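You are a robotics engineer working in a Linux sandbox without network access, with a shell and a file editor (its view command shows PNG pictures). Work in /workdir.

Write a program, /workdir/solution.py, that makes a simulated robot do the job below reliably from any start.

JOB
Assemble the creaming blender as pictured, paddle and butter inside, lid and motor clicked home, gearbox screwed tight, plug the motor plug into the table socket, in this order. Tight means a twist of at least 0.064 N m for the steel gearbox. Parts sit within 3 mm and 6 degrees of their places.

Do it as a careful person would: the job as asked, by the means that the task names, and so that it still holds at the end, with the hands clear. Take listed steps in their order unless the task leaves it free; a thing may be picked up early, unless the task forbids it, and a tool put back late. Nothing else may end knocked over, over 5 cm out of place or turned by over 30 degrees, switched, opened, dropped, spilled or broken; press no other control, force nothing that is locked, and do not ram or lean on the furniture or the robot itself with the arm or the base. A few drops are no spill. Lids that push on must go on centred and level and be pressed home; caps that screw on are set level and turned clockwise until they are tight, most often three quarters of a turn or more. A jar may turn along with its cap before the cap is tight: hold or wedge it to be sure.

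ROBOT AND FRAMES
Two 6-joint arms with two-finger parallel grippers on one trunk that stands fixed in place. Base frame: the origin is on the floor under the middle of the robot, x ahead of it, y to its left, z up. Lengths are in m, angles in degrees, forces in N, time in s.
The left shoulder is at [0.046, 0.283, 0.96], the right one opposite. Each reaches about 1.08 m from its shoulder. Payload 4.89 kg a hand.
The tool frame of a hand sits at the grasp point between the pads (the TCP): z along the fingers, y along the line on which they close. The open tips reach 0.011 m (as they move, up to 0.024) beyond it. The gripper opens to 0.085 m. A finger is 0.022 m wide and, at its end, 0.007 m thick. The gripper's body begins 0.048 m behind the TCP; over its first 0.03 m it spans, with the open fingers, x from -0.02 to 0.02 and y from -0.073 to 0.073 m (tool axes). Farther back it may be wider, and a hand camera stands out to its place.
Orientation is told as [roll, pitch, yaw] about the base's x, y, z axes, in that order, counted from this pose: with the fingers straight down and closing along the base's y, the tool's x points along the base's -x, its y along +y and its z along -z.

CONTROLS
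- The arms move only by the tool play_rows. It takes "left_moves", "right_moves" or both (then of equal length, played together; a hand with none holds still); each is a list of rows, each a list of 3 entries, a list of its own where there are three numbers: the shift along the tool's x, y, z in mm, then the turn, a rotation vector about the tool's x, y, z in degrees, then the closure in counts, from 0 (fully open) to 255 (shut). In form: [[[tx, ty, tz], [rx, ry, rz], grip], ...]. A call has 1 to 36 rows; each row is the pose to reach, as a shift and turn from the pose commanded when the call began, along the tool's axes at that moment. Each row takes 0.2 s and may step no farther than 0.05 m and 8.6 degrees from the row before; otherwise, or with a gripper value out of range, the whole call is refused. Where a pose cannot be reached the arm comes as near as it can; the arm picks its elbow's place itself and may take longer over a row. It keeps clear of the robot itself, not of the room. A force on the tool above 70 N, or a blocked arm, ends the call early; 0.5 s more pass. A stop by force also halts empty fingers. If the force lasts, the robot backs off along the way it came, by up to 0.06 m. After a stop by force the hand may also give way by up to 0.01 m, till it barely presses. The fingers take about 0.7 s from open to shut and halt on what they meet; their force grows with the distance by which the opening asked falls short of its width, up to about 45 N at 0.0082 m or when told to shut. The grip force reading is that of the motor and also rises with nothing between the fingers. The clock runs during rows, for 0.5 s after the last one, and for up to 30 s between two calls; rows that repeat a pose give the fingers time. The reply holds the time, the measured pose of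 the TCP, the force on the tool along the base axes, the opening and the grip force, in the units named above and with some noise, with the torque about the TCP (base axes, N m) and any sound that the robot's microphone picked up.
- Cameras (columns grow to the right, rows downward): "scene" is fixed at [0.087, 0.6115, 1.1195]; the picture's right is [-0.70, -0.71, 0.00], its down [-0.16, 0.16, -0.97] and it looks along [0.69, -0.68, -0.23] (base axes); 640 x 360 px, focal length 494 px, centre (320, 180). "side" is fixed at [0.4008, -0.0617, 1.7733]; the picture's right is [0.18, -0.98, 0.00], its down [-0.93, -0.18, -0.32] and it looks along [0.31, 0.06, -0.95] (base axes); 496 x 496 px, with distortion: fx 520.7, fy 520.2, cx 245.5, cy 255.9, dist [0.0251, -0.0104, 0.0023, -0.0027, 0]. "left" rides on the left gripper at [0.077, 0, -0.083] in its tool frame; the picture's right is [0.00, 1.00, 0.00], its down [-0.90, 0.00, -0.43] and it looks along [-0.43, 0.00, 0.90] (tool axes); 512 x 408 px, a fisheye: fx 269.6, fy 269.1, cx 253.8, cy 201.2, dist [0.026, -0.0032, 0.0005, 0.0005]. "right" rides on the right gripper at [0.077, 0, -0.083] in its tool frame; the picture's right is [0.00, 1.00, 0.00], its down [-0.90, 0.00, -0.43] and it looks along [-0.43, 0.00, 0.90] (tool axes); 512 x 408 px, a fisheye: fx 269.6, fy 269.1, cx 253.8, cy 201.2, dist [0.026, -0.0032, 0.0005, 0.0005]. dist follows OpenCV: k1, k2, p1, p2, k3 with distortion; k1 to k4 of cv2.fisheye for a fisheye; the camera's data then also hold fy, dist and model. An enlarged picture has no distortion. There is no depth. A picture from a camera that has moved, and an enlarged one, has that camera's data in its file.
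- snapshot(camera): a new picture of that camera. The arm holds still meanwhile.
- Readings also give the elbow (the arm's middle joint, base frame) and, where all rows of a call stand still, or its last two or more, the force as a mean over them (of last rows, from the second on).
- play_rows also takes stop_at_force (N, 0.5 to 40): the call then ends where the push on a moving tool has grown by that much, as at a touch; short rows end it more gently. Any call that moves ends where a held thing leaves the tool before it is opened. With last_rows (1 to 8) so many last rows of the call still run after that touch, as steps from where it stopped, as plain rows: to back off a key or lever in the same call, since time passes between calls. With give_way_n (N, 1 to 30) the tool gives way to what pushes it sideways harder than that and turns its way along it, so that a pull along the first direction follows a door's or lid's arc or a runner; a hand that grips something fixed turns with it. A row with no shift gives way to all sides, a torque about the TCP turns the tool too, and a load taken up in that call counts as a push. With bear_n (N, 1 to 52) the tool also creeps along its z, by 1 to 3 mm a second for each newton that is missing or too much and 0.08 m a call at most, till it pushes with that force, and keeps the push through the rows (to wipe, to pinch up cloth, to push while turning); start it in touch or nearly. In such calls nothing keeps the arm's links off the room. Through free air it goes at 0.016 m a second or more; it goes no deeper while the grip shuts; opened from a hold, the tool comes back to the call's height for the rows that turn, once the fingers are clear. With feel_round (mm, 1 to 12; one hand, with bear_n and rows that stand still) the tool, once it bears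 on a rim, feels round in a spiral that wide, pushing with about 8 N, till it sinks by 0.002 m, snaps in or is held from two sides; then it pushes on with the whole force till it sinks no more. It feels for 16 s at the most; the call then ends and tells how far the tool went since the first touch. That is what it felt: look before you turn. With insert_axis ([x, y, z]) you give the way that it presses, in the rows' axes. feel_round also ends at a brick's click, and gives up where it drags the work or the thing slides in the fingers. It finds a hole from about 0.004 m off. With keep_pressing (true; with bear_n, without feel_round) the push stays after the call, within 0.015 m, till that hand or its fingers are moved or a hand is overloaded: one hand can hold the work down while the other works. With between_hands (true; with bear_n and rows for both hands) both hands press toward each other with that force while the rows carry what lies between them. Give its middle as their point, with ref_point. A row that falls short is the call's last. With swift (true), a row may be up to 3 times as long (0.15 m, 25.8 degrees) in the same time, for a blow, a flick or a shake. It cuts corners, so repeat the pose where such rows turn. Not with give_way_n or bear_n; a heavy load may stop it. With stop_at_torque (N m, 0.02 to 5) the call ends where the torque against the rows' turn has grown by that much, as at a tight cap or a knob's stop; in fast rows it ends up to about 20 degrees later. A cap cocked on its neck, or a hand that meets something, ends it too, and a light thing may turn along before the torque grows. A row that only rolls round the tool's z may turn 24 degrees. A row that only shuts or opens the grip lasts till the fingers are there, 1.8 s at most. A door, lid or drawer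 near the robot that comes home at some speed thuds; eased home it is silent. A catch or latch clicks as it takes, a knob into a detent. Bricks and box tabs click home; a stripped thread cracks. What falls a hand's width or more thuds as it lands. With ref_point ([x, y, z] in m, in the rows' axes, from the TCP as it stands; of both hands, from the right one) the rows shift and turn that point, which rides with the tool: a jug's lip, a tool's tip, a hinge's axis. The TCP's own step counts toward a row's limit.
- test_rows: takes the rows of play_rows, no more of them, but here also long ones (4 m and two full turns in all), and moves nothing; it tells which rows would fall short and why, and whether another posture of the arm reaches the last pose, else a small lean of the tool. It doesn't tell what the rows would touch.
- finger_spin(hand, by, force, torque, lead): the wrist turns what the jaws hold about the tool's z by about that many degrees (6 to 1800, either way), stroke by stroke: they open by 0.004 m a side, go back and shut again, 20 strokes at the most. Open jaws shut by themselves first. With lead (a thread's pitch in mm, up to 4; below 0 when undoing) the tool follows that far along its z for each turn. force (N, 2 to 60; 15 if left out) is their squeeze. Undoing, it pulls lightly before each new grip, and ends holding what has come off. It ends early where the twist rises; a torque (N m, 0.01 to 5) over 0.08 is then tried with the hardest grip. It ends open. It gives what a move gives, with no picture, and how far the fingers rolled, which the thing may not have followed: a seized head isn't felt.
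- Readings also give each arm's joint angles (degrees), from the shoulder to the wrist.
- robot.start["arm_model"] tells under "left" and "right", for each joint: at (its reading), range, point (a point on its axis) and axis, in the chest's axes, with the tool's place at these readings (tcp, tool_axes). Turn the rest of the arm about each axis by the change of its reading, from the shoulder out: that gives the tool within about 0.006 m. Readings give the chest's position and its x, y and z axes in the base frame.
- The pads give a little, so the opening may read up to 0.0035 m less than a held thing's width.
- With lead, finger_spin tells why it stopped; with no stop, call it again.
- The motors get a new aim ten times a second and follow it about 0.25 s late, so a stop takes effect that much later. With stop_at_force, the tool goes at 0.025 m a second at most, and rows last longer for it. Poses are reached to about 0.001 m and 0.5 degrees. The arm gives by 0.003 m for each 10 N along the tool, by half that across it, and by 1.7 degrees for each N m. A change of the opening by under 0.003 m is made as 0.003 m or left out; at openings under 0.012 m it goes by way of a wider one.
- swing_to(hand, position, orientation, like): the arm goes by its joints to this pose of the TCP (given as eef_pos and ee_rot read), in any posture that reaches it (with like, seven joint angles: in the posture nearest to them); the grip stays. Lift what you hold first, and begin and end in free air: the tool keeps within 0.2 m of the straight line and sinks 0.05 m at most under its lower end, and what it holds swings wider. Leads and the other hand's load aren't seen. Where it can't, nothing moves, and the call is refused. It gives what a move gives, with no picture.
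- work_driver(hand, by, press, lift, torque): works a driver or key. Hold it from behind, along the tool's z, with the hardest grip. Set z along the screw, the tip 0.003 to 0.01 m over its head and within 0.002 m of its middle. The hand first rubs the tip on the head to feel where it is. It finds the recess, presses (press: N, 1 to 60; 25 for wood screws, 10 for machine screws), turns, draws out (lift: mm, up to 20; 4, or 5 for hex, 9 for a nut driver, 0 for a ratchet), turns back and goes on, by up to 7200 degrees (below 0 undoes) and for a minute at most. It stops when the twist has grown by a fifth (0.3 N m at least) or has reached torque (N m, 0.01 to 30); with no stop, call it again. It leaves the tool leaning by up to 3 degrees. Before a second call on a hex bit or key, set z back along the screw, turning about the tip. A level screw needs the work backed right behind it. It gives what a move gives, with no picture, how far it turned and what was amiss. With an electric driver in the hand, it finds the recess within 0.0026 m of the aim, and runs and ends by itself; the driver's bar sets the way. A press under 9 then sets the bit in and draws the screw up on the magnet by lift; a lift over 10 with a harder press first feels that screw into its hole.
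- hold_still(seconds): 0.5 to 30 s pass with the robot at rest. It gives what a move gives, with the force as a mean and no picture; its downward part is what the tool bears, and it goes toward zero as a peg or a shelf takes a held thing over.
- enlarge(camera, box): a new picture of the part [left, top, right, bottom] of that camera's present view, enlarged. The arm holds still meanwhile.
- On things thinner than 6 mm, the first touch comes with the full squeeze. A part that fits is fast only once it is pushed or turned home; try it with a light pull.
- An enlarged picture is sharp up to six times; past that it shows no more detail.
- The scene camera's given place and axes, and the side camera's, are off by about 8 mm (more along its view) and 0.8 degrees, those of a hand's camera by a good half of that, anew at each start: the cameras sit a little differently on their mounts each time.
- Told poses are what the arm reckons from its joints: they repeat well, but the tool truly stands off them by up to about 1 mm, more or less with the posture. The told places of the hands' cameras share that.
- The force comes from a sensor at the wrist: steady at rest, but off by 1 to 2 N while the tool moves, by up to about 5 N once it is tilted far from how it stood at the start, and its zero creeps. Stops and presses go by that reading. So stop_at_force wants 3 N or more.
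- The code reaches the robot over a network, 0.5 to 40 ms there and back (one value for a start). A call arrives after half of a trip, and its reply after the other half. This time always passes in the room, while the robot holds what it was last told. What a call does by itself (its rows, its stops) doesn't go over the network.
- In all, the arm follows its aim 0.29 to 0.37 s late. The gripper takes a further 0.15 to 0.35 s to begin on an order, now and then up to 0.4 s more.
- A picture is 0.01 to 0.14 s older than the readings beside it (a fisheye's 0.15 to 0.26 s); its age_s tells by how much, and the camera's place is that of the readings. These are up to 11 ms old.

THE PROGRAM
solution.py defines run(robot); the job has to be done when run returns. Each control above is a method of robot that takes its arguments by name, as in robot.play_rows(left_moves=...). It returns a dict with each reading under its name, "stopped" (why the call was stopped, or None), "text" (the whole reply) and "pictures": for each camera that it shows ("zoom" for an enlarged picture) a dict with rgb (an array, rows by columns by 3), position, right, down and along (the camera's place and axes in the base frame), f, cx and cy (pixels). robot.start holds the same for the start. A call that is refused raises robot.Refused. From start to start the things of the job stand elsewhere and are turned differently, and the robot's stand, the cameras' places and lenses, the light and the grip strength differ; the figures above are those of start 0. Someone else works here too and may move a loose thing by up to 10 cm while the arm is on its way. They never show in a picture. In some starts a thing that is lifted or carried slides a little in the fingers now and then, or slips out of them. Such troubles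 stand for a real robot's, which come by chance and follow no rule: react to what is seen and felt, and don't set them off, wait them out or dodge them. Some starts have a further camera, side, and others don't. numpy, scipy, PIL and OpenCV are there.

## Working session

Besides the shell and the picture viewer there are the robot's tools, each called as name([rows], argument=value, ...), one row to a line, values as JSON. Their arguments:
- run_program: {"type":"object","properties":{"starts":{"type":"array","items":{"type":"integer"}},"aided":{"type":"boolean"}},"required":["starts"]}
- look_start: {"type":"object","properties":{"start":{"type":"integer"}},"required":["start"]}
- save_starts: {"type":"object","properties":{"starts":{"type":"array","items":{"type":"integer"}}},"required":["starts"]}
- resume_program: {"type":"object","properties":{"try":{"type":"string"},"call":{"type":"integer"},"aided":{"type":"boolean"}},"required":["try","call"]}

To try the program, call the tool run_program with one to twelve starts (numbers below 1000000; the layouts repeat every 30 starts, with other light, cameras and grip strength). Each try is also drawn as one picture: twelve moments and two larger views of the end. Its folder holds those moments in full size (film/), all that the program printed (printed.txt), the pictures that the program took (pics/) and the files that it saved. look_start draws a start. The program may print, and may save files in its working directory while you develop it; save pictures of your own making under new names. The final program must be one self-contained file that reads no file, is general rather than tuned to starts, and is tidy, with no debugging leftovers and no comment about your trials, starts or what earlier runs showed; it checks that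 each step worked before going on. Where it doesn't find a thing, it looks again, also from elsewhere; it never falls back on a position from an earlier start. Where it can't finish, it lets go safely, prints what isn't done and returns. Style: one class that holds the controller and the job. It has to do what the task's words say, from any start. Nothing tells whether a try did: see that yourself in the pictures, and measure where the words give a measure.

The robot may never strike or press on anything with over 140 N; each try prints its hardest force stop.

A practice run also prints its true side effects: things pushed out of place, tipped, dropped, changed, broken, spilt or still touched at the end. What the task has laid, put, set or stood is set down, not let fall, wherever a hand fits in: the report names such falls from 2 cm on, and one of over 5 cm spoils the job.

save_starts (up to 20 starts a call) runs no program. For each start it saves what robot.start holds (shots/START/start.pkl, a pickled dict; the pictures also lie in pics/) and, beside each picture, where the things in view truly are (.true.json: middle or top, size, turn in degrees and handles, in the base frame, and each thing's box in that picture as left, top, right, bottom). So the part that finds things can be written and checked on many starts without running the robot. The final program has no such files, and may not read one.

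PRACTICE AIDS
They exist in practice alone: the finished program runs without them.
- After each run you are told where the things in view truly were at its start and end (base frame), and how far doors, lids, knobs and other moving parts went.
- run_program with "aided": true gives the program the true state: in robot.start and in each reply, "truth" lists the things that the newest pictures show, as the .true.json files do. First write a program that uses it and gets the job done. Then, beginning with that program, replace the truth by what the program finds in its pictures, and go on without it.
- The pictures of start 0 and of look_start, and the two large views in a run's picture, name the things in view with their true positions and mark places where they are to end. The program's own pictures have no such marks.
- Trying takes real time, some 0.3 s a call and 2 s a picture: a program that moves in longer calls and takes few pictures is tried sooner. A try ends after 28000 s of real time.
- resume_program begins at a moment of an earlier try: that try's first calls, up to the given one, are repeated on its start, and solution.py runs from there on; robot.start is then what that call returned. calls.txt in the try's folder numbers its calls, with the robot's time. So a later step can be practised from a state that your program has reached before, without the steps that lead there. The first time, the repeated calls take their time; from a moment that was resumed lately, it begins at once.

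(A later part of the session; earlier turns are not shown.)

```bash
            self.openings[hand] = HANDLING['gearbox'][3]
            if not self.locate('gearbox', self.at['gearbox'] @ holds[first] @ pose(-0.05 * Z)):
                continue
            self.grasp('gearbox', holds[first])
            tight = self.twist(5 * (int(length) - 3))
            self.let_go('gearbox')
            if tight:
                self.at['gearbox'][2, 3] = self.at['tub'][2, 3] + SEATS['gearbox']
                return
        require(False, 'the gearbox does not get tight')

    def twist(self, degrees):
        """One stroke of at most so many degrees. Tells whether the gearbox held against twice the twist asked for."""
        start, rest = self.tool(), self.reading[self.hand + '_wrist_torque'][2]
        roll = lambda angles, **options: self.play({self.hand: self.tool() @ turn(Z, angles)}, bear_n=4, **options)
        for done in range(0, degrees, 150):
            stopped = roll(np.arange(5, min(degrees - done, 150) + 1, 5), stop_at_torque=0.1)
            self.log('roll', stopped, self.reading[self.hand + '_wrist_torque'], np.round(place(self.tool()) - place(start), 4), heading(self.tool()[:3, 0]) - heading(start[:3, 0]))  # DEV
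            if stopped:
                roll(np.r_[1:7, 6, 6, 6])
                self.log('roll', self.reading[self.hand + '_wrist_torque'], rest)  # DEV
                return abs(self.reading[self.hand + '_wrist_torque'][2] - rest) > 0.128
        return False

    def fit_motor(self):
        home = self.insert('motor', 'tub', self.seats('motor'), 0.028, 6 * MM)
        self.click_home(home, -Z)
        self.leave('motor', home)

    def plug_in(self):
        way = self.at['socket'][:3, 0]
        home = self.insert('plug', 'socket', pose([-17 * MM, 0, 35 * MM])[None], 0.028, 14 * MM, way)
        self.click_home(home, way)
        self.leave('plug', home)

    def recover(self, give_up):
        """After a trouble: puts back what is held if there is no use in holding on, and looks at everything anew."""
        if self.held and give_up:
            self.set_down(self.taken_from)
        if not self.held and self.table is not None:
            self.find_parts()

    def do_job(self):
        steps = [('find the parts', self.find_all), ('make room', self.make_room), ('fit the paddle', self.fit_paddle),
                 ('add the first butter cube', lambda: self.add_butter('butter 1')),
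                 ('add the second butter cube', lambda: self.add_butter('butter 2')),
                 ('click the lid on', self.close_lid), ('set the gearbox on', self.set_gearbox),
                 ('screw the gearbox tight', self.tighten_gearbox), ('click the motor in', self.fit_motor),
                 ('plug the motor in', self.plug_in)]
        steps = steps[self.first_step:]  # DEV
        while steps and self.attempt(*steps[0]):
            steps.pop(0)
        try:
            self.recover(True) if self.held else None
            self.use(None)
        except (RuntimeError, self.robot.Refused) as trouble:
            print('Could not draw the hands clear:', trouble)
        print('Not done: ' + '; '.join(label for label, _ in steps) if steps else 'The blender is assembled and plugged in.')

    def attempt(self, label, step):
        """Does a step, with some more tries if it goes wrong. Tells whether it worked."""
        for count in range(5):
            try:
                if count:
                    self.recover(count % 2 == 0)
                step()
                return True
            except (RuntimeError, self.robot.Refused) as trouble:
                print(f'Could not {label}: {trouble}.')
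        return False


def run(robot):
    Assembler(robot).do_job()
E
cat >> p3_see.py <<'E'


def cord_near(pictures, tub):
    """Whether a bright line runs over the tub's mouth."""
    distance = np.linalg.norm(FIELD - place(tub)[:2], axis=2)
    for height in (0.082, 0.09, 0.098):
        tones = np.nan_to_num(level(pictures, tub[2, 3] + height).mean(2))
        if (cv2.morphologyEx(tones, cv2.MORPH_TOPHAT, disc(0.008))[distance < 0.05] > 0.25).sum() > 25:
            return True
    return False
E
cat > dev.py <<'E'


# ---------------------------------------------------------------- development harness
import pickle, time, os, traceback
np.set_printoptions(suppress=True, precision=4, linewidth=200)
KEY={'round creaming tub':'tub','creaming paddle':'paddle','butter cube':'butter','creaming tub lid':'lid','steel gearbox':'gearbox','blender motor':'motor','motor plug':'plug','table socket':'socket'}
CENTRE=dict(tub=(0,0,42.5),paddle=(0,0,46),butter=(0,0,13),lid=(0,0,17),gearbox=(0,0,23),motor=(0,0,94),plug=(9.5,0,9),socket=(11,0,44),holder=(0,0,10))
STATE=('arms','lenses','cameras','corrections','openings','hand','held','in_hand','taken_from','table','bare','extent','walls','at','stack','relabel','cord_in_way')
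class Dev(Assembler):
    first_step=0; calls=0; last_step=99
    def __init__(s, robot, state=None):
        s.file=open('log.txt','w',buffering=1); s.looks=[]
        if state:
            s.robot=robot; s.reading=dict(robot.start); s.clicked=False; s.__dict__.update(pickle.load(open(state,'rb')))
        else: super().__init__(robot)
    def call(s, control, **kw):
        r=super().call(control, **kw); s.calls+=1
        extra=[l[:160] for l in r['text'].split('\n') if l and not l.startswith(('left','right','chest','clock','picture','zoom'))]
        if control=='play_rows' and extra: s.log('   reply',extra,s.reading[s.hand+'_force'])
        return r
    def log(s,*a):
        if a[0] in('measure','held'):
            _,name,T,q,pic=a; c=apply(T,np.array([CENTRE[kind(name)]])*MM)[0]
            tr=[t for t in s.reading.get('truth',[]) if KEY.get(t['name'])==kind(name)]; tr=min(tr,key=lambda t:np.linalg.norm(c-t['centre']),default=None)
            old=s.at[name] if a[0]=='measure' else pic['tool']@s.in_hand; ax=np.eye(3) if a[0]=='measure' else pic['tool'][:3,:3]
            s.looks.append(dict(what=a[0],name=name,T=T,old=old,q=q,call=s.calls,truth=tr,cover=s.cover(pic['tool'],a[0]=='measure'),pic={k:v for k,v in pic.items() if k not in('soft','tones')}))
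            a=[a[0],name,'q %.2f'%q,'moved',np.round((c-apply(old,np.array([CENTRE[kind(name)]])*MM)[0])@ax*1e3,1),np.round(rotvec(T@np.linalg.inv(old))@ax,1)]
            if tr: a+=['ERR',np.round((c-tr['centre'])*1e3,1),'tilt %.1f/%s'%(lean(T),tr['tilt'])]
        print('#%d %.0fs'%(s.calls,s.reading['clock']),*a,file=s.file)
    def survey(s):
        p=super().survey(); s.surveys=getattr(s,'surveys',0)+1; s.log('survey',len(p))
        pickle.dump(dict(pictures=p,truth=s.reading.get('truth'),start={k:v for k,v in s.robot.start.items()}),open('survey%d.pkl'%s.surveys,'wb')); return p
    def attempt(s,label,step):
        if s.first_step>s.last_step: return False
        pickle.dump({**{k:getattr(s,k,None) for k in STATE},'first_step':s.first_step,'calls':s.calls},open('state%d.pkl'%s.first_step,'wb'))
        s.log('=== step',s.first_step,label)
        def logged():
            try: step()
            except Exception as e: s.log('!!!',repr(e)); raise
        ok=super().attempt(label,logged); s.first_step+=1; return ok
def run(robot):
    d=Dev(robot,RESUME); d.last_step=LAST
    try: d.do_job()
    finally: pickle.dump(d.looks,open('looks.pkl','wb')); d.log('end')
E
cat > build.sh <<'E'
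#!/bin/bash
# build.sh dev [state.pkl|-] [last step]  |  build.sh final
cd /workdir/dev
if [ "$1" = final ]; then cat p1_geo.py p2_parts.py p3_see.py p4_job.py | grep -v '# DEV$' > ../solution.py
else r=None; [ -n "$2" ] && [ "$2" != - ] && r="'$(realpath ../runs/$2)'"; (cat p1_geo.py p2_parts.py p3_see.py p4_job.py dev.py; echo "RESUME=$r; LAST=${3:-99}") > ../solution.py; fi
python3 -m py_compile ../solution.py && wc -l ../solution.py
E
chmod +x build.sh; ./build.sh dev
cat > t8.py <<'E'
import sys; exec(open('/workdir/solution.py').read())
import glob
for s in sys.argv[1:]:
    d=pickle.load(open(f'/workdir/runs/010_start{s}/data.pkl','rb'))
    class R: start=d['start']
    c=Dev(R); c.file=sys.stdout; P=[dict(p,eye=camera_pose(p),tool=pose(*p['pose'])) for p in d['survey']]; c.survey=lambda:P
    t=time.time(); c.find_all(); print(s,'table',c.table,'cord',c.cord_in_way,'%.1fs'%(time.time()-t))
    for n,T in c.at.items():
        p=apply(T,np.array([CENTRE[kind(n)]])*MM)[0]; tr=[t['centre'] for t in d['start']['truth'] if KEY.get(t['name'])==kind(n)]
        if tr: print(n,np.round(min(((p-x) for x in tr),key=np.linalg.norm)*1e3,1),end=' ')
    print(); im=np.dstack([c.bare*255,c.extent*128,c.bare*0]).astype(np.uint8); im[cells(c.walls)]=(0,0,255); cv2.imwrite(f'/tmp/m{s}.png',im[::-1,::-1])
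    for n in('paddle','lid','gearbox','motor'): t=time.time(); c.choose_grip(n,c.at['tub']@c.seats(n),-Z)
    print('%.1f'%(time.time()-t))
cv2.imwrite('/tmp/a.png',np.hstack([cv2.imread(f'/tmp/m{s}.png') for s in sys.argv[1:5]]))
E
python3 t8.py 32 50 51 34
```

```text
1281 ../solution.py
#0 0s detect tub [0.65 0.  ]Traceback (most recent call last):
  File "/workdir/dev/t8.py", line 7, in <module>
    t=time.time(); c.find_all(); print(s,'table',c.table,'cord',c.cord_in_way,'%.1fs'%(time.time()-t))
                   ~~~~~~~~~~^^
  File "<string>", line 1107, in find_all
  File "<string>", line 863, in find_parts
  File "<string>", line 833, in detect
KeyError: 'socket'
```

View /tmp/a.png

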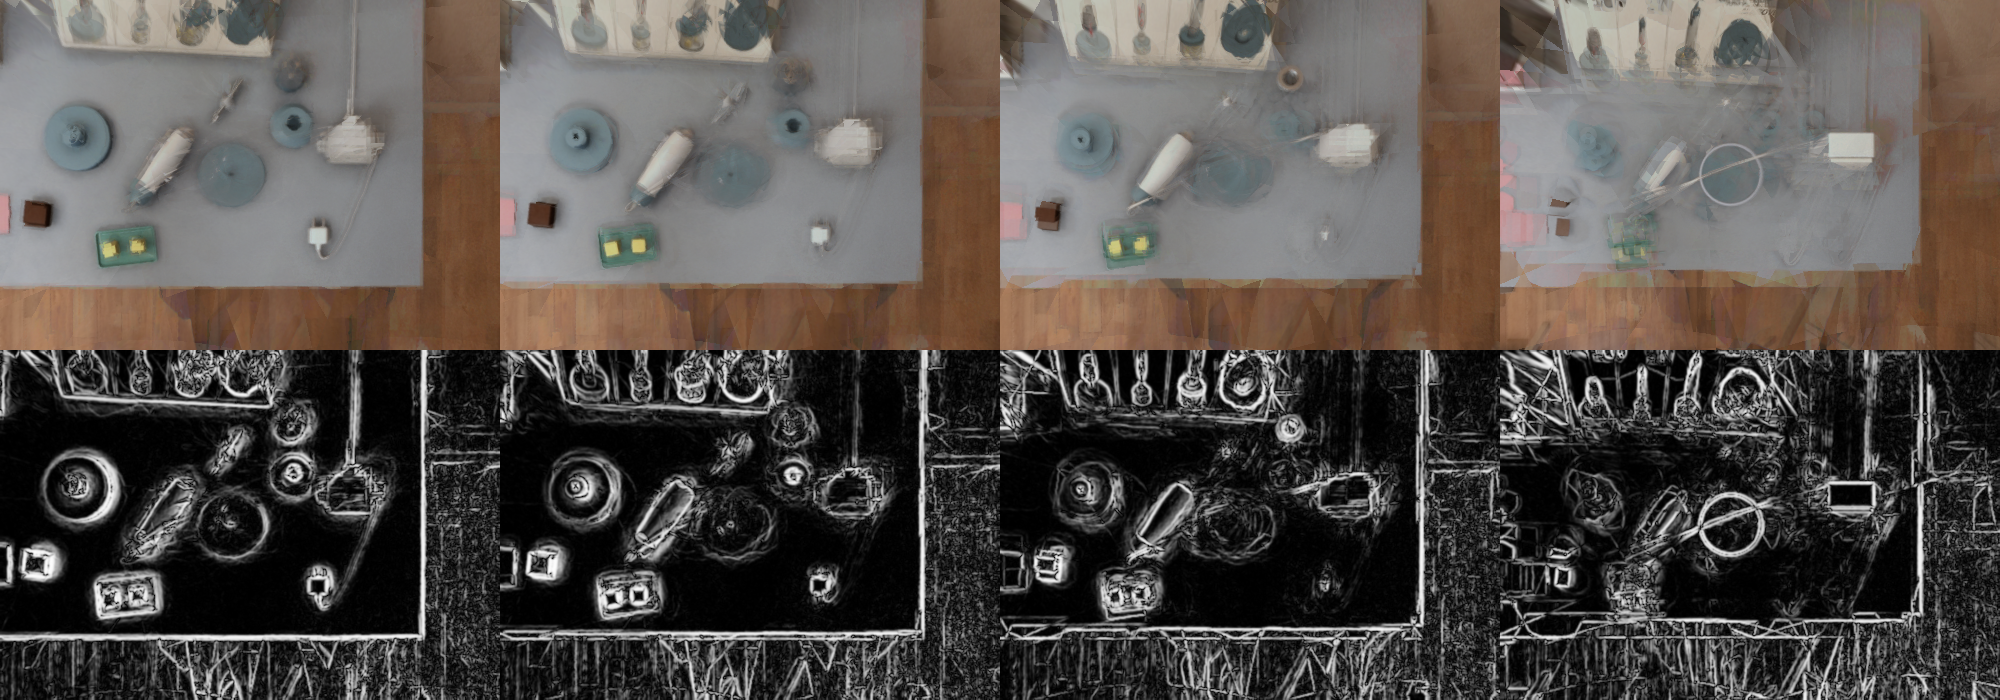

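```bash
cd /workdir/dev; cat build.sh; wc -l *.py
```

```text
#!/bin/bash
# build.sh dev [state.pkl|-] [last step]  |  build.sh final
cd /workdir/dev
if [ "$1" = final ]; then cat p1_geo.py p2_parts.py p3_see.py p4_job.py | grep -v '# DEV$' > ../solution.py
else r=None; [ -n "$2" ] && [ "$2" != - ] && r="'$(realpath ../runs/$2)'"; (cat p1_geo.py p2_parts.py p3_see.py p4_job.py dev.py; echo "RESUME=$r; LAST=${3:-99}") > ../solution.py; fi
python3 -m py_compile ../solution.py && wc -l ../solution.py
    77 base.py
    50 cal.py
    21 cam.py
    44 dev.py
    12 e1.py
    31 e2.py
    29 e3.py
    26 e4.py
    22 e5.py
    28 e6.py
    46 e7.py
    17 e8.py
   104 fit.py
    33 kin.py
    21 lay.py
    28 lib.py
    14 m.py
   145 p1_geo.py
   143 p2_parts.py
   291 p3_see.py
   657 p4_job.py
    20 t1.py
    11 t2.py
    14 t3.py
    17 t4.py
    25 t5.py
    12 t6.py
    14 t7.py
    14 t8.py
    30 tune.py
  1996 total
```

```bash
cd /workdir/dev; cat p1_geo.py p2_parts.py
```

```text
"""Assembles the creaming blender and plugs it in.

Both hand cameras survey the table and are calibrated on the way. The parts are found by fitting their
outlines to the pictures. Each part is then taken with a grip that is planned for reach and clearance,
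measured in the hand, set in place by touch and checked. Poses are 4 x 4 matrices in the base frame.
"""
import cv2
import numpy as np
from scipy.optimize import least_squares
from scipy.spatial import ConvexHull, cKDTree
from scipy.spatial.transform import Rotation

X, Y, Z = np.eye(3)
MM = 0.001


# ---------------------------------------------------------------- poses

def unit(v):
    return v / np.linalg.norm(v, axis=-1, keepdims=True)


def pose(p=(0, 0, 0), R=np.eye(3)):
    p, R = np.asarray(p, float), np.asarray(R, float)
    T = np.zeros(np.broadcast_shapes(p.shape[:-1], R.shape[:-2]) + (4, 4))
    T[..., :3, :3], T[..., :3, 3], T[..., 3, 3] = R, p, 1
    return T


def spin(vector):
    """The turn about the origin by a rotation vector in degrees."""
    vector = np.asarray(vector, float)
    R = Rotation.from_rotvec(vector.reshape(-1, 3), degrees=True).as_matrix()
    return pose(R=R.reshape(vector.shape + (3,)))


def turn(axis, degrees):
    return spin(np.multiply.outer(degrees, axis))


def rotvec(T):
    return Rotation.from_matrix(T[..., :3, :3]).as_rotvec(degrees=True)


def place(T):
    return T[..., :3, 3]


def apply(T, points):
    return points @ np.swapaxes(T[..., :3, :3], -1, -2) + place(T)[..., None, :]


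def between(a, b):
    """The pose b as seen from the pose a."""
    return np.linalg.inv(a) @ b


def heading(v):
    return np.degrees(np.arctan2(v[..., 1], v[..., 0]))


def lean(T):
    """The angle of a pose's z axis from the vertical."""
    return np.degrees(np.arccos(np.clip(T[..., 2, 2], -1, 1)))


def gap(a, b):
    """The level distance between two poses."""
    return np.linalg.norm((place(a) - place(b))[..., :2], axis=-1)


def effort(path, step):
    """How many rows it takes to each pose of a path, at a step in metres and a turn to match."""
    moves = between(path[:-1], path[1:])
    rows = np.maximum(np.linalg.norm(place(moves), axis=1), np.linalg.norm(rotvec(moves), axis=1) / 190) / step
    return np.r_[0, np.cumsum(rows + 1e-9)]


def spaced(path, count):
    """So many poses, evenly spread along a path after its first."""
    run = effort(path, 1)
    at = np.linspace(0, run[-1], count + 1)[1:]
    k = np.clip(np.searchsorted(run, at) - 1, 0, len(path) - 2)
    share, moves = ((at - run[k]) / np.diff(run)[k])[:, None], between(path[k], path[k + 1])
    return path[k] @ pose(place(moves) * share) @ spin(rotvec(moves) * share)


DOWN = turn(Y, 180)


# ---------------------------------------------------------------- the arms

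def arm_geometry(model, chest):
    point, axis = np.array(model['point']), np.array(model['axis'])
    side = np.sign(axis[0, 2])
    link = lambda a, b: np.linalg.norm(np.cross(point[b] - point[a], axis[1]))
    return dict(base=point[0] + chest, side=side, upper=link(1, 3), fore=link(3, 4),
                offset=(point[6] - point[0]) @ axis[1], wrist=-side * (point[6] - point[5]) @ axis[5],
                tool=abs((model['tcp'] - point[5]) @ model['tool_axes'][2]),
                limits=np.delete(model['range'], 2, 0))


def joints(arm, T):
    """The six joint angles for tool poses, and the reach that is left over."""
    x, z = T[..., :3, 0], T[..., :3, 2]
    wrist = place(T) - arm['tool'] * z - arm['base']
    across = np.clip(arm['offset'] / np.hypot(wrist[..., 0], wrist[..., 1]), -1, 1)
    swing = np.arctan2(wrist[..., 1], wrist[..., 0]) - np.arcsin(across)
    out = np.stack([np.cos(swing), np.sin(swing), 0 * swing], -1)
    normal = np.cross(Z, out)
    link = unit(np.cross(z, normal) + 1e-12)
    end = wrist - arm['wrist'] * link
    r, h, a, b = (end * out).sum(-1), end[..., 2], arm['upper'], arm['fore']
    elbow = np.arccos(np.clip((r * r + h * h - a * a - b * b) / (2 * a * b), -1, 1))
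    shoulder = np.arctan2(r, h) - np.arctan2(b * np.sin(elbow), a + b * np.cos(elbow))
    pitch = np.pi / 2 + shoulder + elbow - np.arctan2((link * out).sum(-1), link[..., 2])
    yaw = np.arccos(np.clip(arm['side'] * (z * normal).sum(-1), -1, 1))
    roll = arm['side'] * np.arctan2((np.cross(x, link) * z).sum(-1), -(link * x).sum(-1))
    q = np.degrees(np.stack([arm['side'] * swing, shoulder, elbow, pitch, yaw, roll], -1))
    q[..., 3] = (q[..., 3] + 76) % 360 - 76
    return q, a + b - np.hypot(r, h)


def linkage(arm, q):
    """The tool poses for joint angles, and the corners of the arm from the elbow on."""
    swing, shoulder, elbow, pitch, yaw, roll = np.radians(np.moveaxis(q, -1, 0))[..., None]
    out = np.cos(swing) * X + arm['side'] * np.sin(swing) * Y
    normal = np.cross(Z, out)
    along = lambda angle: np.sin(angle) * out + np.cos(angle) * Z
    bend = arm['base'] + arm['upper'] * along(shoulder)
    end = bend + arm['fore'] * along(shoulder + elbow)
    link = along(np.pi / 2 + shoulder + elbow - pitch)
    knee = end + arm['offset'] * normal
    wrist = knee + arm['wrist'] * link
    z = np.sin(yaw) * np.cross(normal, link) + arm['side'] * np.cos(yaw) * normal
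    x = -link * np.cos(roll) + np.cross(link, z) * np.sin(arm['side'] * roll)
    T = pose(wrist + arm['tool'] * z, np.stack([x, np.cross(z, x), z], -1))
    return T, np.stack([bend, end, knee, wrist], -2)


def reaches(arm, T, slack=0.006):
    """Whether the arm takes tool poses with some reach and joint travel to spare, and its wrist well bent."""
    q, left = joints(arm, T)
    within = (q > arm['limits'][:, 0] + 6) & (q < arm['limits'][:, 1] - 6)
    return within.all(-1) & (left > slack) & (np.abs(q[..., 4] - 90) < 68)


# ---------------------------------------------------------------- the parts (sizes in mm)

def ring(radius, z, count=48):
    a = np.linspace(0, 2 * np.pi, count, endpoint=False)
    return np.c_[radius * np.cos(a), radius * np.sin(a), np.full(count, float(z))] * MM


def turned(*profile):
    """The convex pieces of a round body, from its (radius, height) profile."""
    return [np.vstack([ring(*a), ring(*b)]) for a, b in zip(profile, profile[1:])]


def block(size, middle, radius):
    """A box with rounded edges."""
    k = np.arange(90) + 0.5
    h = 1 - k / 45
    ball = np.c_[np.sqrt(1 - h * h) * np.cos(2.4 * k), np.sqrt(1 - h * h) * np.sin(2.4 * k), h]
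    corners = 2 * np.array(list(np.ndindex(2, 2, 2))) - 1
    points = [c * (np.array(size) / 2 - radius) + radius * np.vstack([ball[(ball * c > 0).all(1)], np.diag(c)])
              for c in corners]
    return (np.vstack(points) + middle) * MM


def along_x(points, y, z):
    return apply(pose([0, y * MM, z * MM]) @ turn(Y, 90), points)


def shape(solids=(), sign=0, marks=(), bands=()):
    """Convex pieces, circles on a face and circles round a side. A sign tells a bright (1) from a dark (-1) inside."""
    return dict(solids=list(solids), sign=sign, marks=list(marks), bands=list(bands),
                middle=np.vstack(list(solids) + [mark for mark, _ in marks]).mean(0))


def pad(y):
    """The dark face of an open finger, in the tool's frame."""
    corners = [apply(pose(np.multiply([x, y + side, 7], MM)) @ turn(X, 90), ring(4, 0, 16))
               for x in (-7, 7) for side in (-0.6, 0.6)]
    return np.vstack(corners + [block((22, 0, 0), (0, y, -26.5), 0)])


SHAPES = dict(
    pads=shape([pad(-43.45), pad(43.45)], -1),
    tub=shape(marks=[(ring(62.3, 85, 72), 1), (ring(58.7, 85, 72), -1)]),
    paddle=shape(turned((11, 0), (12, 1), (12, 5), (8, 18), (8, 67), (4.5, 71), (4.5, 87.5), (2.5, 92))
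                 + [block((44, 4, 18), (x, 0, 11), 1.4) for x in (-30, 30)], 1, [(ring(8, 67, 24), 0)]),
    butter=shape([block((26, 26, 26), (0, 0, 13), 2)], 1),
    lid=shape(turned((66.4, 0), (66.5, 11.5), (64.3, 14)) + turned((21, 14), (21, 32.5), (19.6, 34)),
              marks=[(ring(5.5, 34, 32), -1), (ring(19.6, 34), 0)]),
    gearbox=shape(turned((25.5, 0), (26.5, 1), (26.7, 14), (25.1, 44), (24, 46)),
                  marks=[(ring(24, 46), 0), (ring(16.5, 46), 0), (ring(14.5, 44), 0)]),
    motor=shape(turned((12, 0), (13.8, 2), (13.8, 15)) + turned((6, 174), (4, 188))
                + turned((22.6, 15), (25.5, 27), (27, 55), (26, 87), (22.4, 120.5), (22.2, 147), (23.5, 161), (19, 174)),
                bands=[ring(22.2, 147.3), ring(22.6, 15)]),
    plug=shape([block((34, 36, 18), (0, 0, 9), 5), along_x(turned((4, -29), (6, -17))[0], 0, 9)]
               + [along_x(pin, y, 9) for y in (-9.5, 9.5) for pin in turned((2, 17), (2, 35), (1, 36))]),
    socket=shape([block((9.4, 84, 84), (4.7, 0, 44), 3), block((51, 92.4, 86), (35.5, 0, 43), 4.5)], 1,
                 [(along_x(ring(2.7, 0, 20), y, 44)[::-1], -1) for y in (-9.5, 9.5)]
                 + [(along_x(ring(r, 0, 36), 0, 44)[::-1], sign) for r, sign in ((24.2, 1), (25.3, -1))]),
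    holder=shape(turned((45, 0), (45, 6), (30, 20)), marks=[(ring(30, 20), 0)]),
)

# The ways a part rests on the table: its pose, the heights at which its outline is sharp, the turn to search.
RESTS = dict(
    tub=[(pose(), [85], 0)], lid=[(pose(), [10], 0)], gearbox=[(pose(), [46], 0)], holder=[(pose(), [10], 0)],
    butter=[(pose([0, 0, 4 * MM]), [25], 90)], paddle=[(pose(), [10, 65], 180)], plug=[(pose(), [10], 360)],
    socket=[(pose(), [85], 180)],
    motor=[(pose([-94 * MM, 0, 29 * MM]) @ turn(Y, 92), [25], 360), (pose([0, 0, 4 * MM]), [165], 0)],
)

# The height of each part's foot over the tub's when it is home.
SEATS = dict(tub=0, paddle=6 * MM, butter=6 * MM, lid=75 * MM, gearbox=89 * MM, motor=120 * MM)


def skin(solids, spacing=4 * MM):
    """Points spread over the surface of convex pieces."""
    points = []
    for solid in solids:
        for a, b, c in solid[ConvexHull(solid, qhull_options='QJ').simplices]:
            n = int(np.linalg.norm([b - a, c - a, c - b], axis=1).max() / spacing * 1.5) + 2
            u, v = np.array(np.triu_indices(n)) / (n - 1)
            points.append(a + np.outer(u, b - c) + np.outer(v, c - a))
    points = np.vstack(points)
    return points[np.unique(np.round(points / spacing), axis=0, return_index=True)[1]]


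SKINS = {kind: skin(SHAPES[kind]['solids']) for kind in RESTS if kind != 'tub'}
SKINS['tub'] = np.vstack([ring(r, z, 96) for z in range(5, 86, 4) for r in (59, 62)])


# ---------------------------------------------------------------- the hand

OPEN = 85 * MM


def tip(opening):
    """How far the fingertips reach beyond the grasp point."""
    return np.sqrt(0.0575 ** 2 - (opening / 2 - 0.0055) ** 2) - 0.033


def hand_balls(opening):
    """The hand as balls (x, y, z, radius) in the tool's frame."""
    y, z = opening / MM / 2, tip(opening) / MM
    chain = lambda a, b, count, xs, radius: [(x, side * v, w, radius) for v, w in np.linspace(a, b, count)
                                             for x in xs for side in (-1, 1)]
    return MM * np.array(
        chain((y + 3.7, z - 4), (y + 3.7, z - 34), 5, (-7, 0, 7), 4)
        + chain((y + 5, z - 18), (y + 10, z - 44), 3, (-3, 3), 6)
        + chain((y + 22, z - 53), (56, -76), 3, (-6, 6), 8)
        + chain((y + 7, z - 47), (16, -72), 3, (-12, 0, 12), 7.5)
        + chain((12, -58), (28, -70), 2, (-10, 10), 10)
        + [(0, 0, z, 38) for z in (-108, -130, -155)] + [(0, 0, z, 45) for z in (-190, -242)]
        + [(-40, -12, -107, 19), (-40, 12, -107, 19), (82, 0, -97, 23), (55, 0, -115, 12)])


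def grips(point, beyond, width, tilts, rise=True):
    """Tool poses that close along y on a part, the tips a little beyond a point, leaning by each of the tilts.

    With rise, the point is the lowest that a fingertip may come to.
    """
    tilts = np.array(tilts, float)
    angle = np.radians(tilts)
    lift = rise * (beyond * np.cos(angle) + 9 * np.abs(np.sin(angle)))
    return (pose((point + np.outer(lift, Z)) * MM) @ turn(Y, -tilts) @ DOWN
            @ pose([0, 0, beyond * MM - tip(width * MM)]))


ROUND = turn(Z, np.arange(0, 360, 10))
LEANS = [0, 10, -10, 20, -20, 30, -30, 40, -40]
FLIP = turn(Z, 180)

# For each part: the turns under which it grips the same, its grips (best first), its width, the opening to come with.
HANDLING = dict(
    tub=(ROUND, grips((0, 60.5, 64), 12, 4, LEANS), 4 * MM, 30 * MM),
    paddle=(ROUND, grips((0, 0, 46), 14, 16, LEANS), 16 * MM, 48 * MM),
    butter=(ROUND[::9], grips((-5, 0, 18), 0, 26, [0]) @ turn(Z, [0, 180]), 26 * MM, 40 * MM),
    lid=(ROUND, grips((0, 0, 17), 8, 42, LEANS), 42 * MM, 66 * MM),
    gearbox=(ROUND, grips((0, 0, 18), 12, 52, LEANS), 52 * MM, 76 * MM),
    motor=(ROUND, pose([0, 0, 80 * MM]) @ turn(Y, 90)
           @ grips((0, 0, 0), 14, 52, [30, 35, 25, 40, 20, 45, 15, 10, 5, 0], False) @ FLIP, 52 * MM, 80 * MM),
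    plug=(pose()[None], grips((-2, 0, 3), 6, 36, [20, 15, 25, 30]), 36 * MM, 54 * MM),
)
```

```bash
cd /workdir/dev; cat p3_see.py
```

```text
# ---------------------------------------------------------------- seeing

def camera_pose(picture):
    return pose(picture['position'], np.transpose([picture[k] for k in ('right', 'down', 'along')]))


def project(picture, points):
    """The pixels (as array indices) at which points show."""
    v = (points - place(picture['eye'])) @ picture['eye'][:3, :3]
    r = np.hypot(v[..., 0], v[..., 1]) + 1e-12
    if picture.get('model') == 'fisheye':
        angle = np.arctan2(r, v[..., 2])
        scale = angle * np.polyval([*picture['dist'][::-1], 1], angle ** 2) / r
    else:
        scale = 1 / np.maximum(v[..., 2], 1e-3)
    focal = np.array([picture['f'], picture.get('fy', picture['f'])])
    return v[..., :2] * scale[..., None] * focal + [picture['cx'] - 0.5, picture['cy'] - 0.5]


def rays(picture, pixels):
    """The directions of a fisheye's pixels in the camera's own axes."""
    xy = (pixels + 0.5 - [picture['cx'], picture['cy']]) / [picture['f'], picture['fy']]
    angle = r = np.linalg.norm(xy, axis=1) + 1e-12
    for _ in range(6):
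        angle = r / np.polyval([*picture['dist'][::-1], 1], angle ** 2)
    return np.c_[xy * (np.sin(angle) / r)[:, None], np.cos(angle)]


def sample(image, pixels, **border):
    return cv2.remap(image, pixels.astype(np.float32), None, cv2.INTER_LINEAR, **border)


def in_view(picture, points, cover=None):
    """Which points lie in the picture and behind none of the covering balls."""
    at = project(picture, points)
    seen = (at > 3).all(1) & (at < np.array(picture['rgb'].shape[1::-1]) - 4).all(1)
    if cover is not None:
        ways, balls = points - place(picture['eye']), cover[:, :3] - place(picture['eye'])
        depth = unit(ways) @ balls.T
        seen &= ~(((balls ** 2).sum(1) - depth ** 2 < cover[:, 3] ** 2) & (depth > 0)
                  & (depth < np.linalg.norm(ways, axis=1)[:, None] + 2 * MM)).any(1)
    return seen


def outline(model, T, eye, count=140):
    """Points on the edges that a shape shows to an eye, with their outward directions and signs."""
    eye = apply(np.linalg.inv(T), eye[None])[0]
    found = []
    if model['solids']:
        look = unit(model['middle'] - eye)
        side = unit(np.cross(look, np.eye(3)[np.argmin(np.abs(look))]))
        plane = np.array([side, np.cross(look, side)])
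        flat = lambda v: (v - eye) @ plane.T / ((v - eye) @ look)[:, None]
        hulls = []
        for solid in model['solids']:
            rim = solid[cv2.convexHull((flat(solid) * 1e3).astype(np.float32), returnPoints=False)[:, 0]]
            edge = np.roll(flat(rim), -1, 0) - flat(rim)
            length = np.linalg.norm(edge, axis=1) + 1e-12
            normal = np.c_[edge[:, 1], -edge[:, 0]] / length[:, None]
            hulls.append((rim, length, normal, (flat(rim) * normal).sum(1)))
        step = 2 * np.ptp(flat(np.vstack([hull[0] for hull in hulls])), axis=0).sum() / count
        for i, (rim, length, normal, _) in enumerate(hulls):
            run = np.r_[0, np.cumsum(length)]
            at = np.arange(step / 2, run[-1], step)
            k = np.searchsorted(run, at) - 1
            edge = (np.roll(rim, -1, 0) - rim)[k]
            points = rim[k] + edge * ((at - run[k]) / length[k])[:, None]
            out = np.cross(edge, points - eye)
            out *= np.sign((out * (normal[k] @ plane)).sum(1))[:, None]
            bare = np.ones(len(k), bool)
            for j, (_, _, other, offset) in enumerate(hulls):
                bare &= (flat(points) @ other.T - offset).max(1) > (1e-4 if j < i else -1e-4) - (j == i)
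                bare &= ((flat(points) + 1e-3 * normal[k]) @ other.T - offset).max(1) > 0
            found.append((points[bare], out[bare], np.full(bare.sum(), model['sign'])))
    for points, sign in model['marks']:
        out = np.cross(np.roll(points, -1, 0) - np.roll(points, 1, 0), points - eye)
        if (out * (points - points.mean(0))).sum() < 0:
            found.append((points, -out, np.full(len(points), sign)))
    for points in model['bands']:
        out = np.cross(np.roll(points, -1, 0) - np.roll(points, 1, 0), points - eye)
        near = (unit(points - points.mean(0)) * unit(eye - points)).sum(1) > 0.3
        found.append((points[near], out[near], np.zeros(near.sum())))
    points, out, signs = map(np.concatenate, zip(*found))
    return apply(T, points), unit(out) @ T[:3, :3].T, signs


def edges(picture, points, out, signs, reach):
    """The five strongest edges across each outline point: their offsets and strengths, and a pixel's size."""
    pixel = 1.0 if picture.get('model') else 2.0
    if 'soft' not in picture:
        picture['soft'] = cv2.GaussianBlur(picture['rgb'].astype(np.float32), (0, 0), 0.6 * pixel)
    at = project(picture, points)
    way = (project(picture, points + out * MM) - at) / MM
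    size = 1 / (np.linalg.norm(way, axis=1) + 1e-9)
    step = np.maximum(reach / 16, size * pixel / 2)[:, None]
    k = np.arange(-18, 19)
    line = at[:, None] + way[:, None] * (step * k)[..., None]
    aside = (np.c_[-way[:, 1], way[:, 0]] * size[:, None])[:, None]
    colour = sum(sample(picture['soft'], line + o * aside, borderMode=cv2.BORDER_REPLICATE)
                 for o in (-1.5, 0, 1.5)) / 3
    inner, outer = colour[:, :-2], colour[:, 2:]
    change = (inner - outer) / ((inner + outer).mean(2, keepdims=True) / 2 + 25)
    strength = np.sqrt(change.mean(2) ** 2 + 4 * change.var(2)) * (signs[:, None] * change.mean(2) >= 0)
    a, b, c = strength[:, :-2], strength[:, 1:-1], strength[:, 2:]
    peak = b * ((b > a) & (b >= c))
    offset = (k[2:-2] + (peak > 0) * 0.5 * (a - c) / np.minimum(a - 2 * b + c, -1e-9)) * step
    best = np.argsort(-peak, 1)[:, :5]
    peak, offset = np.take_along_axis(peak, best, 1), np.take_along_axis(offset, best, 1)
    return offset, peak ** 2 / (peak ** 2 + 0.05 ** 2), size


def fit(model, T, pictures, spread, reach=0.008, count=140, axes=np.eye(4), cover=None):
    """Moves a shape onto its edges in the pictures. Returns its pose and the share of its outline that was found.

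    spread holds how far it may be off, in mm and degrees, along and about the given axes.
    """
    spread = np.maximum(np.r_[np.multiply(spread[:3], MM), np.radians(spread[3:])], 1e-7)
    axes, moved, rng = axes[:3, :3], np.zeros(6), np.random.default_rng(0)
    while True:
        pivot, found = apply(T, model['middle'][None])[0], []
        for picture in pictures:
            points, out, signs = outline(model, T, place(picture['eye']), count)
            offset, weight, size = edges(picture, points, out, signs, reach)
            seen = in_view(picture, points, cover)
            slope = np.c_[out @ axes, np.cross(points - pivot, out) @ axes]
            found.append((slope[seen], offset[seen], weight[seen], size[seen]))
        slope, offset, weight, size = map(np.concatenate, zip(*found))
        if len(slope) < 20:
            return T, 0.0
        blur = np.maximum(0.8 * size, max(reach / 6, 0.25 * MM))[:, None]
        match = lambda x: weight * np.exp(-0.5 * (((x @ slope.T)[..., None] - offset) / blur) ** 2)
        range_ = np.linalg.cholesky(np.linalg.inv(slope.T @ slope / len(slope) * (6 / reach) ** 2
                                                  + np.diag(spread ** -2)))
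        x = np.zeros(6)
        for scale in (1.5, 0.75, 0.4):
            trials = x + np.vstack([np.zeros(6), rng.normal(size=(150, 6)) @ range_.T * scale])
            x = trials[np.argmax(match(trials).max(2).mean(1) - 0.01 * (((trials + moved) / spread) ** 2).sum(1))]
        for _ in range(8):
            score = match(x)
            aim, score = offset[np.arange(len(offset)), score.argmax(1)], score.max(1)
            pull = slope.T * score / blur[:, 0] ** 2 / len(slope)
            x = np.linalg.solve(pull @ slope + np.diag(0.03 / spread ** 2), pull @ aim - 0.03 * moved / spread ** 2)
        moved += x
        T = pose(pivot + axes @ x[:3]) @ spin(np.degrees(axes @ x[3:])) @ pose(-pivot) @ T
        if reach < 0.002:
            return T, float(score.mean())
        reach /= 2


def matched_rays(pictures):
    """Pairs of rays that meet in the same spot of the room: the two pictures' numbers and the two rays."""
    features = []
    for picture in pictures:
        grey = cv2.cvtColor(picture['rgb'], cv2.COLOR_RGB2GRAY)
        finder = cv2.SIFT_create(contrastThreshold=0.012, enable_precise_upscale=True)
        spots, looks = finder.detectAndCompute(grey, beside_fingers(grey.shape).astype(np.uint8))
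        small = np.array([spot.size < 9 for spot in spots])
        features.append((rays(picture, np.array([spot.pt for spot in spots])[small]),
                         np.sqrt(looks / looks.sum(1, keepdims=True))[small]))
    pairs = []
    for i, j in zip(*np.triu_indices(len(pictures), 1)):
        (a, a_looks), (b, b_looks), A, B = features[i], features[j], pictures[i]['eye'], pictures[j]['eye']
        planes = unit(np.cross(place(A) - place(B), a @ A[:3, :3].T))
        alike = a_looks @ b_looks.T * (np.abs(planes @ B[:3, :3] @ b.T) < 0.07)
        best = alike.argmax(1)
        second, first = np.sqrt(np.maximum(2 - 2 * np.sort(alike, 1)[:, -2:], 0)).T
        good = (alike.argmax(0)[best] == np.arange(len(a))) & (first < 0.75 * second) & (first < 0.5)
        pairs.append((np.full(good.sum(), i), np.full(good.sum(), j), a[good], b[best[good]]))
    return map(np.concatenate, zip(*pairs))


def beside_fingers(size):
    """The part of a hand camera's picture that the open hand leaves free."""
    free = np.ones(size[:2], bool)
    free[235:, :180] = free[235:, -180:] = free[370:] = False
    return free


def calibrate(pictures):
    """How a hand camera truly sits against its told pose: the room gives its turn, its open fingers its place."""
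    first = pictures[0]
    i, j, a, b = matched_rays(pictures)
    told = np.array([picture['eye'] for picture in pictures])

    def misses(mount):
        eyes = told @ mount
        u, v = np.einsum('nij,nj->ni', eyes[i, :3, :3], a), np.einsum('nij,nj->ni', eyes[j, :3, :3], b)
        m, n = np.cross(place(eyes[i]) - place(eyes[j]), u), np.cross(place(eyes[i]) - place(eyes[j]), v)
        return first['f'] * (m * v).sum(1) / np.sqrt((m * m + n * n).sum(1))

    def solve(mount, unknowns):
        x = np.zeros(unknowns)
        for scale in (3, 1, 0.3):
            x = least_squares(lambda x: np.r_[misses(mount(x)), x / 20], x, loss='cauchy', f_scale=scale).x
        return mount(x)

    rough = solve(lambda x: pose(x[:3] * MM) @ spin(x[3:]), 6)
    fingers = dict(first, eye=first['eye'] @ rough, rgb=np.median([picture['rgb'] for picture in pictures], 0))
    pads, quality = fit(SHAPES['pads'], first['tool'], [fingers], (3, 3, 3, 0, 0, 0), 0.004)
    if quality < 0.4:
        return rough
    true, seen = place(between(first['eye'], first['tool'])), place(between(fingers['eye'], pads))
    return solve(lambda x: pose(true) @ spin(x) @ pose(-seen), 3)


GRID = 2 * MM
FIELD = np.stack(np.meshgrid(np.arange(0.46, 1.16, GRID), np.arange(-0.44, 0.56, GRID), indexing='ij'), -1)


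def level(pictures, height):
    """The table's field from above, sharp at one height: the median of the pictures' balanced log colours."""
    points = np.dstack([FIELD, np.full(FIELD.shape[:2], height)])
    views = []
    for picture in pictures:
        if 'tones' not in picture:
            tones = np.log(picture['rgb'].astype(np.float32) + 4)
            tones[~beside_fingers(tones.shape)] = np.nan
            picture['tones'] = tones - np.nanmedian(sample(tones, project(picture, points[110:250, 130:360]),
                                                           borderValue=[np.nan] * 3), (0, 1))
        views.append(sample(picture['tones'], project(picture, points), borderValue=[np.nan] * 3))
    views = np.sort(views, 0)
    count = np.isfinite(views).sum(0, keepdims=True)
    return np.take_along_axis(views, np.vstack([(count - 1) // 2, count // 2]) % len(views), 0).mean(0)


def grain(image):
    """For each cell, how clearly an edge runs through it and which way, as a doubled angle."""
    slope = cv2.Sobel(image, cv2.CV_32F, 0, 1) / 8 + 1j * cv2.Sobel(image, cv2.CV_32F, 1, 0) / 8
    doubled = np.nan_to_num(slope.mean(2) ** 2 + 4 * ((slope - slope.mean(2, keepdims=True)) ** 2).mean(2))
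    doubled /= np.abs(doubled) + 0.04 ** 2
    return [cv2.GaussianBlur(part.astype(np.float32), (0, 0), 0.8) for part in (doubled.real, doubled.imag)]


def likely_places(model, rest, edge_maps, span, allowed, count):
    """The best (score, x, y, yaw) matches of a shape's outline from above, with an edge map for each height."""
    points, out, _ = outline(model, rest, np.array([0, 0, 0.8]), 200)
    layer = np.abs(points[:, 2:] / MM - list(edge_maps)).argmin(1)
    half = int(np.linalg.norm(points[:, :2], axis=1).max() / GRID) + 2
    best, best_yaw = np.full(allowed.shape, -1.0), np.zeros(allowed.shape)
    for yaw in np.arange(-span / 2, span / 2 + 1, 100 / half):
        spots = np.round(apply(turn(Z, yaw), points)[:, :2] / GRID).astype(int) + half
        score = 0
        for k, edge_map in enumerate(edge_maps.values()):
            stamp = np.zeros((2 * half + 1, 2 * half + 1), complex)
            np.add.at(stamp, tuple(spots[layer == k].T), np.exp(2j * np.radians(heading(out[layer == k]) + yaw)))
            for a, b in zip(edge_map, (stamp.real, stamp.imag)):
                score += cv2.filter2D(a, -1, b, borderType=cv2.BORDER_CONSTANT) / (layer == k).sum() / len(edge_maps)
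        best_yaw[score > best] = yaw
        best = np.maximum(best, score)
    best[~allowed] = -1
    found = []
    while len(found) < count and best.max() > 0:
        cell = np.unravel_index(best.argmax(), best.shape)
        found.append((best[cell], *FIELD[cell], best_yaw[cell]))
        best[np.linalg.norm(FIELD - FIELD[cell], axis=2) < 0.015] = -1
    return found


def cells(points):
    """The indices of the field's cells under points."""
    index = np.round((points[..., :2] - FIELD[0, 0]) / GRID).astype(int)
    return tuple(np.moveaxis(np.clip(index, 0, np.array(FIELD.shape[:2]) - 1), -1, 0))


def disc(radius):
    return cv2.getStructuringElement(cv2.MORPH_ELLIPSE, (2 * int(radius / GRID) + 1,) * 2)


def table_top(tones):
    """From a level picture of the table: where it is bare, where it extends, and where large things stand on it."""
    with np.errstate(invalid='ignore'):
        bare = ((tones.std(2) < 0.06) & (np.abs(tones.mean(2) + 0.05) < 0.3)).astype(np.uint8)
    _, labels, stats, _ = cv2.connectedComponentsWithStats(cv2.morphologyEx(bare, cv2.MORPH_OPEN, disc(0.01)))
    wide = np.isin(labels, 1 + np.flatnonzero(stats[1:, cv2.CC_STAT_AREA] * GRID ** 2 > 0.01))
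    extent = cv2.fillConvexPoly(np.zeros_like(bare), cv2.convexHull(np.argwhere(wide)[:, ::-1]), 1)
    covered = cv2.morphologyEx(1 - bare, cv2.MORPH_CLOSE, disc(0.006))
    _, labels, stats, _ = cv2.connectedComponentsWithStats(cv2.morphologyEx(covered, cv2.MORPH_OPEN, disc(0.03)) & extent)
    large = np.isin(labels, 1 + np.flatnonzero(stats[1:, cv2.CC_STAT_AREA] * GRID ** 2 > 0.02))
    return (bare & extent) > 0, extent > 0, large


def cord_near(pictures, tub):
    """Whether a bright line runs over the tub's mouth."""
    distance = np.linalg.norm(FIELD - place(tub)[:2], axis=2)
    for height in (0.082, 0.09, 0.098):
        tones = np.nan_to_num(level(pictures, tub[2, 3] + height).mean(2))
        if (cv2.morphologyEx(tones, cv2.MORPH_TOPHAT, disc(0.008))[distance < 0.05] > 0.25).sum() > 25:
            return True
    return False
```

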